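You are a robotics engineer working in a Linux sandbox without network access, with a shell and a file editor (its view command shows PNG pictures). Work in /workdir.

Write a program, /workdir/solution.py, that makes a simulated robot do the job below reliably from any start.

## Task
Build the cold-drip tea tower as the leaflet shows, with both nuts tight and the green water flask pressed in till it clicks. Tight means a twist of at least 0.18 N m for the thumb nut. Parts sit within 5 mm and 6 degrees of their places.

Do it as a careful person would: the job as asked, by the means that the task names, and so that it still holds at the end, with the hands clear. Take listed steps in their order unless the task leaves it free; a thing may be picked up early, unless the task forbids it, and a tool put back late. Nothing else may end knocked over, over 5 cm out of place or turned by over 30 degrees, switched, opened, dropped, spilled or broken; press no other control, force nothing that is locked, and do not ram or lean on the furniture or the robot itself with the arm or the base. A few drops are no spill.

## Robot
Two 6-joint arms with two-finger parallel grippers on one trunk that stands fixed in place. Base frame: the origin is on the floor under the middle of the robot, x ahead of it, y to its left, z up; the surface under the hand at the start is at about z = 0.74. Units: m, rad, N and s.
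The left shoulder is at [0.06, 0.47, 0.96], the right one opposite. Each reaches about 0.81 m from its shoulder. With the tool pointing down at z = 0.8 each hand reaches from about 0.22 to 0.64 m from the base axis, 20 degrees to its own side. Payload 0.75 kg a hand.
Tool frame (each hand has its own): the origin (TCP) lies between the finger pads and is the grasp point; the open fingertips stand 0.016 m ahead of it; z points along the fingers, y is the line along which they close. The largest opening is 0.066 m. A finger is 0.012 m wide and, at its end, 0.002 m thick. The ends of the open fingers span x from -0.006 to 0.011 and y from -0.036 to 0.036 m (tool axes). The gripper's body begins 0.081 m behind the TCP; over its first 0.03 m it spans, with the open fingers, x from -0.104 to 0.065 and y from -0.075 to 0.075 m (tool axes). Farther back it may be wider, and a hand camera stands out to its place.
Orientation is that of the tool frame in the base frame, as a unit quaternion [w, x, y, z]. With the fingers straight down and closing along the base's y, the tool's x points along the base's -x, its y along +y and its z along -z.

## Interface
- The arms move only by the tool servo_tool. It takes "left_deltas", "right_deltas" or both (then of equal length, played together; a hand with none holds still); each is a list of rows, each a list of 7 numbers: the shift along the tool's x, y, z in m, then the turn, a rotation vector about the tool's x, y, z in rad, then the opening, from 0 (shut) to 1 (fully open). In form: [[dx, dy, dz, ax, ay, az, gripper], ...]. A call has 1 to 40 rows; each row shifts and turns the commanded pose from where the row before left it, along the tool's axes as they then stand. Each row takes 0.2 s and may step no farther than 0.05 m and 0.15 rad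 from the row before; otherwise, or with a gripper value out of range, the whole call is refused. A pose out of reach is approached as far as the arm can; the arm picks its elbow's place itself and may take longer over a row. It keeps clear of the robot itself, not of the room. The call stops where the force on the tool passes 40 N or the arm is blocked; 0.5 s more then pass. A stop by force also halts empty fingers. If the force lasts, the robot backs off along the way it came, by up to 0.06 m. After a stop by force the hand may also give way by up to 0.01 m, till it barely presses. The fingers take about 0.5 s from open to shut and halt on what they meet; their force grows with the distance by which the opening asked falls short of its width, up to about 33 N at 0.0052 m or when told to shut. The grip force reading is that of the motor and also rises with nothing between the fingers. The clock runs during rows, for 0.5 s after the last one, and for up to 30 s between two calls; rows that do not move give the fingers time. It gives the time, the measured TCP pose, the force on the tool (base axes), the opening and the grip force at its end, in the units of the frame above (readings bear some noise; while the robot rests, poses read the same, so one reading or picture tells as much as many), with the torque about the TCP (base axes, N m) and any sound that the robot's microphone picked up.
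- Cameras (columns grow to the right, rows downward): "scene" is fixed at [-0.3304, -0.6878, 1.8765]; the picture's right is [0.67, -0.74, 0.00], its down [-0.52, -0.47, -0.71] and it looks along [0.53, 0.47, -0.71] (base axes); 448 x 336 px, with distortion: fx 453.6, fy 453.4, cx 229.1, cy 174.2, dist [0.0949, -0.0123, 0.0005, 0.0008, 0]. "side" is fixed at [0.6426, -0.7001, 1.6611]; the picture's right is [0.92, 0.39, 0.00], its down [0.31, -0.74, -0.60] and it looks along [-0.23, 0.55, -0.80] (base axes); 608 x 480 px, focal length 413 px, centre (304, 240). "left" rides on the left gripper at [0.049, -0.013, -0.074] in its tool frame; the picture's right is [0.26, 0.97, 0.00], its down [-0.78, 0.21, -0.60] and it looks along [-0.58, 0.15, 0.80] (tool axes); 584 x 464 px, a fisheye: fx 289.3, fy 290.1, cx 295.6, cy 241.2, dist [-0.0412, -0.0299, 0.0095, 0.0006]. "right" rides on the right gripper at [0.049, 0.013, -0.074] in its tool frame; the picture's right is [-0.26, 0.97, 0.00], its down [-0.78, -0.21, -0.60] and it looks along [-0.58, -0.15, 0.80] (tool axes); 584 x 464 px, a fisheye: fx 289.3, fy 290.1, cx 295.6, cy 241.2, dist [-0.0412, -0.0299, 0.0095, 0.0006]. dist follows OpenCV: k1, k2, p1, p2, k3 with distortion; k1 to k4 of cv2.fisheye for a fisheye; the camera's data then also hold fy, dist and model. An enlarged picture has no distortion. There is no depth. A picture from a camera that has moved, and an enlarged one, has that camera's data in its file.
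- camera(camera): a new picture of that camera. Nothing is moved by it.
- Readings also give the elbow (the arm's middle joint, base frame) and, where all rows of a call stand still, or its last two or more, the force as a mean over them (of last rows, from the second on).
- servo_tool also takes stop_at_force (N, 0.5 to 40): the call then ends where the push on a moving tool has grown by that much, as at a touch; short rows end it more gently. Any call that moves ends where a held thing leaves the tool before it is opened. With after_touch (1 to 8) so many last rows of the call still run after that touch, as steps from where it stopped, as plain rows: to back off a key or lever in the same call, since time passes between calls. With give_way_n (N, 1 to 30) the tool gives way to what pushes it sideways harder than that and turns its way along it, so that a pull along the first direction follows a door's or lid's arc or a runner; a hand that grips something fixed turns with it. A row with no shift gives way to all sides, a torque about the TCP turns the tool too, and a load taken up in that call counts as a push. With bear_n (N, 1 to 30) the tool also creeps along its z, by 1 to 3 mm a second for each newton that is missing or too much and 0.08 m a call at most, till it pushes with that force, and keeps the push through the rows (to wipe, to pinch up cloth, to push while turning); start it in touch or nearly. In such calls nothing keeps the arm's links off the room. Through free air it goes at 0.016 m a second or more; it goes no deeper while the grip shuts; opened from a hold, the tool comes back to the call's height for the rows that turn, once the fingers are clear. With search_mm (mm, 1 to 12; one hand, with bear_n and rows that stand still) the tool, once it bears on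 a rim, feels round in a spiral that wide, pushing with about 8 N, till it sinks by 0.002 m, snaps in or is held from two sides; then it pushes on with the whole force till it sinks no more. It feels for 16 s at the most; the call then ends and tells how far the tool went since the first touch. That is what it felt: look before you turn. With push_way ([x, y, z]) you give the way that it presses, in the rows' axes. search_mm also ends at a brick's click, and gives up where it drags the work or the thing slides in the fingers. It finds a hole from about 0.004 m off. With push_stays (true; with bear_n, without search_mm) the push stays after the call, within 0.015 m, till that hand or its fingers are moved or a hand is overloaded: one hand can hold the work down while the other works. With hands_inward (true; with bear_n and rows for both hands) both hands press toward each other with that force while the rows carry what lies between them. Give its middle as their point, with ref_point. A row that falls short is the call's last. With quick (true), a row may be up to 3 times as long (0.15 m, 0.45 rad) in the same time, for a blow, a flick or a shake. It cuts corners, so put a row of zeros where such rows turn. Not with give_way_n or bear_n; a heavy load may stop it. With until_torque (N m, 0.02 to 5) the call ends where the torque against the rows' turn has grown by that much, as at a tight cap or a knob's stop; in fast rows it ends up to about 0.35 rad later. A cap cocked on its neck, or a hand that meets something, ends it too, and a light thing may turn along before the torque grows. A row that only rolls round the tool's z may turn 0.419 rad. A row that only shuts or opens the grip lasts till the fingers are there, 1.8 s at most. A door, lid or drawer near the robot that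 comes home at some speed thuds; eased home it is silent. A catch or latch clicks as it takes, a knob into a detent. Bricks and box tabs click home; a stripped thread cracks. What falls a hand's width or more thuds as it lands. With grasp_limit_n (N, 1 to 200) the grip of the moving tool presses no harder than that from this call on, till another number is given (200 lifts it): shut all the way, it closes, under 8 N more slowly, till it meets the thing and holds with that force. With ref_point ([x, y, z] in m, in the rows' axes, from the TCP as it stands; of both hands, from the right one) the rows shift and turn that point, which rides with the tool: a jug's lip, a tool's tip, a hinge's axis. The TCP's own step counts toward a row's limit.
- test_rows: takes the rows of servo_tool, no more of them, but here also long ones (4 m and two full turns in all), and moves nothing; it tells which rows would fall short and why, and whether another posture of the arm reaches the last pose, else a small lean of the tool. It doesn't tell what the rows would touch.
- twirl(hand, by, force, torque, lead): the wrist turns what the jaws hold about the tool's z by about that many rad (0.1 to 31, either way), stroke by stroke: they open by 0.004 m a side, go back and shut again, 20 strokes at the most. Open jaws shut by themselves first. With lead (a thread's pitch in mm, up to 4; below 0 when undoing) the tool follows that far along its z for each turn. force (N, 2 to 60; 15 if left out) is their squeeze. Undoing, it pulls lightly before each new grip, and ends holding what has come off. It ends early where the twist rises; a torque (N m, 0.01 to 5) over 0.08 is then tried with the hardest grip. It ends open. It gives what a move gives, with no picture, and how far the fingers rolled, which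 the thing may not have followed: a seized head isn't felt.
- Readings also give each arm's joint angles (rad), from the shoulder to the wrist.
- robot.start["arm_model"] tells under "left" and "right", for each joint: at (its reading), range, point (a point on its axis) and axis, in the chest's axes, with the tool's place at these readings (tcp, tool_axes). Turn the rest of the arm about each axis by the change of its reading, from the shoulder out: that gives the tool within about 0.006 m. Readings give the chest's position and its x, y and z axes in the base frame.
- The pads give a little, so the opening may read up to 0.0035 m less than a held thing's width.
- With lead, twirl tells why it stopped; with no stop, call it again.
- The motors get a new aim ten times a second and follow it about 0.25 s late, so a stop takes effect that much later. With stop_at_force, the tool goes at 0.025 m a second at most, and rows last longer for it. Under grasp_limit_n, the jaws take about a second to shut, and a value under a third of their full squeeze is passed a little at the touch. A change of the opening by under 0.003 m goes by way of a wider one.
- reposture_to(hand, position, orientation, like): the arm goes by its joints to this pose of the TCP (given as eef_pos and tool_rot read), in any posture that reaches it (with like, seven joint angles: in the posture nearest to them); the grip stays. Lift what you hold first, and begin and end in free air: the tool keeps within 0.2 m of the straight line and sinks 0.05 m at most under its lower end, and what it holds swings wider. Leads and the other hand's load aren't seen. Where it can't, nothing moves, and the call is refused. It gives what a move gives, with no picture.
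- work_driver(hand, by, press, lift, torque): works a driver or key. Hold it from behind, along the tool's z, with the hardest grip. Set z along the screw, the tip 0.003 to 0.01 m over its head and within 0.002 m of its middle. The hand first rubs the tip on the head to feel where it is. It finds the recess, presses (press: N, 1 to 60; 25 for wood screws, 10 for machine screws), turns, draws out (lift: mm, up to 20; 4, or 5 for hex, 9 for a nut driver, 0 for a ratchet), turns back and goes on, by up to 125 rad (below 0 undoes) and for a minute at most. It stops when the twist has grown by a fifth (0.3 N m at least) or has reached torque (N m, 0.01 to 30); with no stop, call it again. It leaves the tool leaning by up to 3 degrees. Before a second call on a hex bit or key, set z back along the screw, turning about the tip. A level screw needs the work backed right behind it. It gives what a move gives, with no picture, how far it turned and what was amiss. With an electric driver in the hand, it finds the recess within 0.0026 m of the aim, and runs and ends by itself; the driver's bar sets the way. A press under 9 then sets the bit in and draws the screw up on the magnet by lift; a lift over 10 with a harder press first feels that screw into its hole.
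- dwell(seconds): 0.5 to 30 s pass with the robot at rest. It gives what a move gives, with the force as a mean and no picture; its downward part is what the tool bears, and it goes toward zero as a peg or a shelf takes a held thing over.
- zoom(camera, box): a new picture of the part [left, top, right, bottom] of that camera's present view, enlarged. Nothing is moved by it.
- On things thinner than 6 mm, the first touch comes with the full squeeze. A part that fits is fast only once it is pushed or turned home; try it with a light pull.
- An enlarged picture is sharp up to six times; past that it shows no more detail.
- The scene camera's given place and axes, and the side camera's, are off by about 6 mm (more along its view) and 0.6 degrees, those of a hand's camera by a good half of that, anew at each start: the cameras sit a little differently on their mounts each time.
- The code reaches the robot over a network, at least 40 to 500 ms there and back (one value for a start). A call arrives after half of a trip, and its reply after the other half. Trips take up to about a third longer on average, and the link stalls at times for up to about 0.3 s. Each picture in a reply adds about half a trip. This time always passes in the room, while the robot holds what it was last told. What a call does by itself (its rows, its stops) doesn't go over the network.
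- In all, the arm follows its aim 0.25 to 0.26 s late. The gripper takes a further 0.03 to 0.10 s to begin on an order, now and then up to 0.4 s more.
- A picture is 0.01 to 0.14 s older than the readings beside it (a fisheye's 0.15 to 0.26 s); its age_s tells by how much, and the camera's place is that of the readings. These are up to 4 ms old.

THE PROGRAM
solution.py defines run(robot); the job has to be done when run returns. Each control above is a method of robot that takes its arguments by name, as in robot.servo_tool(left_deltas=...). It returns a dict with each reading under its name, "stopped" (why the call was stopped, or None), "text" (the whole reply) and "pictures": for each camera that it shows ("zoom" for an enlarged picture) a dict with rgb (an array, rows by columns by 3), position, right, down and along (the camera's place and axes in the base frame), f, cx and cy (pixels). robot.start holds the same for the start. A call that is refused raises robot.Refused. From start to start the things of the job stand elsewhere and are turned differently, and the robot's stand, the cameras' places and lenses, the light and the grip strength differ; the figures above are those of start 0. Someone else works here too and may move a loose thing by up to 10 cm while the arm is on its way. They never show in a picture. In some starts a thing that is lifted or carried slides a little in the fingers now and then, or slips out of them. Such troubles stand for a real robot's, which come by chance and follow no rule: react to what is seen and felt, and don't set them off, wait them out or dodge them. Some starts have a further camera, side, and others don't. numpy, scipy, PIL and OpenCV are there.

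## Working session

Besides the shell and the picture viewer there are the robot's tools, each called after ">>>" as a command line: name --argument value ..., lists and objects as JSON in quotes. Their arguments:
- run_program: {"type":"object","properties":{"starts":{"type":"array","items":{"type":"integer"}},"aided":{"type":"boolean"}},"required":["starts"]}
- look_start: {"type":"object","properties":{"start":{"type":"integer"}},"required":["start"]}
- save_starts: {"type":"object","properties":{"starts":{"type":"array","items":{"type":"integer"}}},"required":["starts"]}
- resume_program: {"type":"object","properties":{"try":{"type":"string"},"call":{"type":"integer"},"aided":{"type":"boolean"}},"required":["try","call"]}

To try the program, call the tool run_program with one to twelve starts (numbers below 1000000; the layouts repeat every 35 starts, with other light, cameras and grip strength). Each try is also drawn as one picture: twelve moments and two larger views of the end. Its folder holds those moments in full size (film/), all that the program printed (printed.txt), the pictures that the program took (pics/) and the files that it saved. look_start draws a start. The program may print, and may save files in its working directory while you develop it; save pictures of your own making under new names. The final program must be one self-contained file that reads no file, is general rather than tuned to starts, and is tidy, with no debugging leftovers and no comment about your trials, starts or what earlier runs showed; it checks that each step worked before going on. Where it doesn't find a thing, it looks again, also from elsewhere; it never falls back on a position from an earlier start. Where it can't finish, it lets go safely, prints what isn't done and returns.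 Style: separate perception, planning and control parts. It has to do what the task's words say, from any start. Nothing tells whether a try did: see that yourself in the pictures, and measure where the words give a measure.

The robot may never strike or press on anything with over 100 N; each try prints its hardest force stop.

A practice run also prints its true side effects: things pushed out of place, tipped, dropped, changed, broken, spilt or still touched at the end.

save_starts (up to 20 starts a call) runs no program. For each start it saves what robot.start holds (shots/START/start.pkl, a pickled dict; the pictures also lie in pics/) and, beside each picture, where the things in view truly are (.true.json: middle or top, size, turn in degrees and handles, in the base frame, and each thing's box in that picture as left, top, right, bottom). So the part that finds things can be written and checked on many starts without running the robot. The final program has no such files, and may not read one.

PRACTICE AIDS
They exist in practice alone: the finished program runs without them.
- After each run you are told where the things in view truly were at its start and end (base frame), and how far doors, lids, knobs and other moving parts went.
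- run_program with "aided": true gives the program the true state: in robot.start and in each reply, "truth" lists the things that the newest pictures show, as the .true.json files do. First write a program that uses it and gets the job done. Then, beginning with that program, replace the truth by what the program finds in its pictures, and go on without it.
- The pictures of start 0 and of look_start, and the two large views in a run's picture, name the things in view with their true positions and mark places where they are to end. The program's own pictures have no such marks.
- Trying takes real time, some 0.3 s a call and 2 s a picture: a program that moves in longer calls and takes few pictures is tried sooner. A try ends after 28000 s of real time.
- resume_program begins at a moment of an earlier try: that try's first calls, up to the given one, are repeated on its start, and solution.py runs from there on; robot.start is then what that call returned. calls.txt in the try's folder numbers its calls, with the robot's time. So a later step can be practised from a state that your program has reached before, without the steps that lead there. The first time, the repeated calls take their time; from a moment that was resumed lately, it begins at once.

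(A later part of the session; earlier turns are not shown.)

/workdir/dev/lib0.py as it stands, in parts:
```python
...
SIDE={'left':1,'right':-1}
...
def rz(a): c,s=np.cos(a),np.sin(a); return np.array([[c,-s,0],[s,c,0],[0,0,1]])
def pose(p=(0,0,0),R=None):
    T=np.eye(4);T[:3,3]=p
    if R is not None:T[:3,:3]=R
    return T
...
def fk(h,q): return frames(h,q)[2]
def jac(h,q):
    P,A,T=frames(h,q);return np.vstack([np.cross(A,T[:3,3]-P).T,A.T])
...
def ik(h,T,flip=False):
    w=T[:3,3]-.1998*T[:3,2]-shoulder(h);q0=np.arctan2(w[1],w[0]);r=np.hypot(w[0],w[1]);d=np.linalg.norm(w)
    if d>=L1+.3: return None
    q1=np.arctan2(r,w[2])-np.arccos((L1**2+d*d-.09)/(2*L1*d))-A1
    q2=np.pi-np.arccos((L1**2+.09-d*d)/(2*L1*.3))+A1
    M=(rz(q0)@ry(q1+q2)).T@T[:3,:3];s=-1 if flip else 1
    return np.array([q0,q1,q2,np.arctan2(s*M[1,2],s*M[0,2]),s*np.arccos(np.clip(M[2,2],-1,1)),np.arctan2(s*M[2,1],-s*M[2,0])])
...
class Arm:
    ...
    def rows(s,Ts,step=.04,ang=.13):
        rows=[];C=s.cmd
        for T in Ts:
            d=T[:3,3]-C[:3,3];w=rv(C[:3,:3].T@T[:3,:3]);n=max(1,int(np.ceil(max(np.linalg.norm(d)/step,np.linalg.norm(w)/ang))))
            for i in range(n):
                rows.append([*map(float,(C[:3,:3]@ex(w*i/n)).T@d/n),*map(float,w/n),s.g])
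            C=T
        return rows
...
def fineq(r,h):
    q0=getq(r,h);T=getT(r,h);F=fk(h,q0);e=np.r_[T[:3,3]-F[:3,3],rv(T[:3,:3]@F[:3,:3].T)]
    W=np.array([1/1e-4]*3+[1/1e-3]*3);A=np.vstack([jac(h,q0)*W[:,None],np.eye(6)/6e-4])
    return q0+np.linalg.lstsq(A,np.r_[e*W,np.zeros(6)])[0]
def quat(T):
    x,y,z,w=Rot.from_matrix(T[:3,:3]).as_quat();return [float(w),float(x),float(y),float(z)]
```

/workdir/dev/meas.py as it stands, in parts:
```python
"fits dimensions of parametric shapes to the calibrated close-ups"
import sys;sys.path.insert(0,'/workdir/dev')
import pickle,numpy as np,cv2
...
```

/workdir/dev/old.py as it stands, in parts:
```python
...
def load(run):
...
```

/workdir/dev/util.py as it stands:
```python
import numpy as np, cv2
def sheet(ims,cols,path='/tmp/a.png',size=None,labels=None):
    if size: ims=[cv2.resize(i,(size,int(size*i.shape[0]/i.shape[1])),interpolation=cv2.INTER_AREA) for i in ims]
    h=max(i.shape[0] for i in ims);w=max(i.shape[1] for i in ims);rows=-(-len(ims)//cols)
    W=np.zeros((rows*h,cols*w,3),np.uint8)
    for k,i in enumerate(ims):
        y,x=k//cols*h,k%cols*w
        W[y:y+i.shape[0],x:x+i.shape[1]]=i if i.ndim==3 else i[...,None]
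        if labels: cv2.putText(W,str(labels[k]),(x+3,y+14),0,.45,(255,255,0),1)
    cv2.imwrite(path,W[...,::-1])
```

```bash
cd /workdir && cat > solution.py <<'E'
import sys; sys.path.insert(0,'/workdir/dev')
from lib0 import *
def run(robot):
    rng=np.random.default_rng(0);A={h:Arm(robot,h) for h in SIDE};log=[]
    Q={'right':np.array([.5,.35,1.45,-.3,.8,.3]),'left':np.array([-.3,.2,1.2,.9,1.1,-.8])}
    for h in SIDE:
        T=fk(h,Q[h]);robot.reposture_to(hand=h,position=T[:3,3].tolist(),orientation=quat(T));A[h].cmd=T
    def go(tag,f):
        kw={}
        for h,a in A.items():
            Ts=f(h,a.cmd);kw[h+'_deltas']=a.rows(Ts);a.cmd=Ts[-1]
        r=robot.servo_tool(**kw);log.append(dict(tag=tag,r=r,cmd={h:A[h].cmd for h in A}))
    for j in range(6):
        st=[.001,.004,.002,.002,.002,.002][j]
        for k in [1]*12+[-1]*16:
            go(f'j{j}',lambda h,C:[fk(h,ik(h,C)+np.eye(6)[j]*st*k)])
    for ax,st in((0,.0005),(2,-.002)):
        for k in [-1]*12+[1]*20:
            go(f'c{ax}',lambda h,C:[pose(np.eye(3)[ax]*st*k)@C])
    for k in range(10): go('still',lambda h,C:[C])
    for k in range(8): go('detour',lambda h,C:[C@pose(R=rz(.03)),C])
    pickle.dump(log,open('log.pkl','wb'))
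E
```

```text
(no output)
```

>>> run_program --starts '[0,6]' --aided true

```text
start 0: the program ran to its end; ended at 237 s after 252 calls; force stops 0; side effects: none; picture: runs/009_start0/film.png
truly, at the start (base frame, m): tower post middle [0.52, 0.109, 0.751], turned -90.0 degrees; tower post middle [0.399, 0.163, 0.751], turned -87.0 degrees; square-holed shelf middle [0.556, -0.213, 0.746], turned -6.0 degrees; round-holed shelf middle [0.748, -0.347, 0.746], turned 88.0 degrees; glass carafe middle [0.557, 0.242, 0.782], turned -56.0 degrees; china funnel middle [0.59, 0.393, 0.75], turned 40.0 degrees; leaf chamber middle [0.358, 0.388, 0.777], turned -94.0 degrees; tall sieve middle [0.38, 0.256, 0.769], turned 75.0 degrees; rolled tea ball middle [0.283, -0.01, 0.754], turned 6.0 degrees; drip spreader middle [0.288, -0.205, 0.748], turned 169.0 degrees; brass dripper middle [0.512, -0.36, 0.76], turned 42.0 degrees; walnut lid middle [0.366, -0.301, 0.753], turned -100.0 degrees; thumb nut middle [0.277, 0.11, 0.753], turned 85.0 degrees; thumb nut middle [0.35, 0.03, 0.753], turned -177.0 degrees; green water flask middle [0.424, -0.45, 0.784], turned 112.0 degrees; tiny dish middle [0.31, -0.125, 0.746], turned -90.0 degrees
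truly, at the end (base frame, m): tower post middle [0.52, 0.109, 0.751], turned -90.0 degrees; tower post middle [0.399, 0.163, 0.751], turned -87.0 degrees; square-holed shelf middle [0.556, -0.213, 0.746], turned -6.0 degrees; round-holed shelf middle [0.748, -0.347, 0.746], turned 88.0 degrees; glass carafe middle [0.557, 0.242, 0.782], turned -56.0 degrees; china funnel middle [0.59, 0.393, 0.75], turned 40.0 degrees; leaf chamber middle [0.358, 0.388, 0.777], turned -94.0 degrees; tall sieve middle [0.38, 0.256, 0.769], turned 75.0 degrees; rolled tea ball middle [0.283, -0.01, 0.754], turned 6.0 degrees; drip spreader middle [0.288, -0.205, 0.748], turned 169.0 degrees; brass dripper middle [0.512, -0.36, 0.76], turned 42.0 degrees; walnut lid middle [0.366, -0.301, 0.753], turned -100.0 degrees; thumb nut middle [0.277, 0.11, 0.753], turned 85.0 degrees; thumb nut middle [0.35, 0.03, 0.753], turned -177.0 degrees; green water flask middle [0.424, -0.45, 0.784], turned 112.0 degrees; marble plinth middle [0.48, -0.05, 0.755], turned -90.0 degrees

start 6: the program ran to its end; ended at 251 s after 252 calls; force stops 0; side effects: none; picture: runs/009_start6/film.png
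truly, at the start (base frame, m): tower post middle [0.542, 0.005, 0.751], turned -89.0 degrees; tower post middle [0.547, 0.073, 0.751], turned -95.0 degrees; square-holed shelf middle [0.733, -0.249, 0.746], turned -97.0 degrees; round-holed shelf middle [0.597, -0.395, 0.746], turned 4.0 degrees; glass carafe middle [0.659, 0.163, 0.782], turned 67.0 degrees; china funnel middle [0.628, 0.319, 0.75], turned 22.0 degrees; leaf chamber middle [0.522, 0.246, 0.777], turned 90.0 degrees; tall sieve middle [0.393, 0.152, 0.769], turned 114.0 degrees; rolled tea ball middle [0.457, -0.158, 0.754], turned -41.0 degrees; drip spreader middle [0.439, -0.482, 0.748], turned -103.0 degrees; brass dripper middle [0.459, -0.306, 0.76], turned 5.0 degrees; walnut lid middle [0.59, -0.565, 0.753], turned -136.0 degrees; thumb nut middle [0.443, -0.081, 0.753], turned -33.0 degrees; thumb nut middle [0.375, -0.303, 0.753], turned 114.0 degrees; green water flask middle [0.534, -0.302, 0.784], turned -3.0 degrees; tiny dish middle [0.41, -0.225, 0.746], turned -90.0 degrees
truly, at the end (base frame, m): tower post middle [0.542, 0.005, 0.751], turned -89.0 degrees; tower post middle [0.547, 0.073, 0.751], turned -95.0 degrees; square-holed shelf middle [0.733, -0.249, 0.746], turned -97.0 degrees; round-holed shelf middle [0.597, -0.395, 0.746], turned 4.0 degrees; glass carafe middle [0.659, 0.163, 0.782], turned 67.0 degrees; china funnel middle [0.628, 0.319, 0.75], turned 22.0 degrees; leaf chamber middle [0.522, 0.246, 0.777], turned 90.0 degrees; tall sieve middle [0.393, 0.152, 0.769], turned 114.0 degrees; rolled tea ball middle [0.457, -0.158, 0.754], turned -41.0 degrees; drip spreader middle [0.439, -0.482, 0.748], turned -103.0 degrees; brass dripper middle [0.459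, -0.306, 0.76], turned 5.0 degrees; walnut lid middle [0.59, -0.565, 0.753], turned -136.0 degrees; thumb nut middle [0.443, -0.081, 0.753], turned -33.0 degrees; thumb nut middle [0.375, -0.303, 0.753], turned 114.0 degrees; green water flask middle [0.534, -0.302, 0.784], turned -3.0 degrees; marble plinth middle [0.58, -0.15, 0.755], turned -90.0 degrees
```

```bash
cd /workdir && cat >> dev/util.py <<'E'
def plot(panels,path='/tmp/a.png',w=1800,h=130):
    ims=[]
    for name,series in panels:
        im=np.full((h,w,3),255,np.uint8);lo=min(np.nanmin(s) for s in series);hi=max(np.nanmax(s) for s in series)+1e-9
        Y=lambda v:h-4-(np.asarray(v)-lo)/(hi-lo)*(h-8)
        cv2.line(im,(0,int(Y(0))),(w,int(Y(0))),(200,200,200));im[-1]=0
        for s,c in zip(series,[(0,0,0),(0,0,255),(0,160,0),(255,0,0),(200,0,200),(0,160,200)]):
            cv2.polylines(im,[np.int32(np.c_[np.linspace(0,w-1,len(s)),Y(s)]*8)],False,c,1,cv2.LINE_AA,3)
        cv2.putText(im,f'{name} {lo:.3g}..{hi:.3g}',(3,12),0,.45,(120,0,0));ims.append(im)
    cv2.imwrite(path,np.vstack(ims))
E
cat > /tmp/t2.py <<'E'
from lib0 import *
from util import *
L=pickle.load(open(f'/workdir/runs/009_start6/log.pkl','rb'));h='right'
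q=np.array([fineq(e['r'],h) for e in L]);c=np.array([ik(h,e['cmd'][h]) for e in L])
tau=np.array([jac(h,x).T@np.r_[l['r'][h+'_force'],l['r'][h+'_moment']] for x,l in zip(q,L)])
P=np.array([e['r'][h+'_eef_pos'] for e in L]);CP=np.array([e['cmd'][h][:3,3] for e in L])
plot([(f'q{j}',[(c[:,j]-c[0,j])*1e3,(q[:,j]-c[0,j])*1e3]) for j in range(6)]+[('tau0-2',list(tau.T[:3])),('tau3-5',list(tau.T[3:])),('F',list(np.array([e['r'][h+'_force'] for e in L]).T))]+[('xyz'[k],[(CP[:,k]-CP[0,k])*1e3,(P[:,k]-CP[0,k])*1e3]) for k in (0,2)])
E
./p /tmp/t2.py
```

```text
(no output)
```

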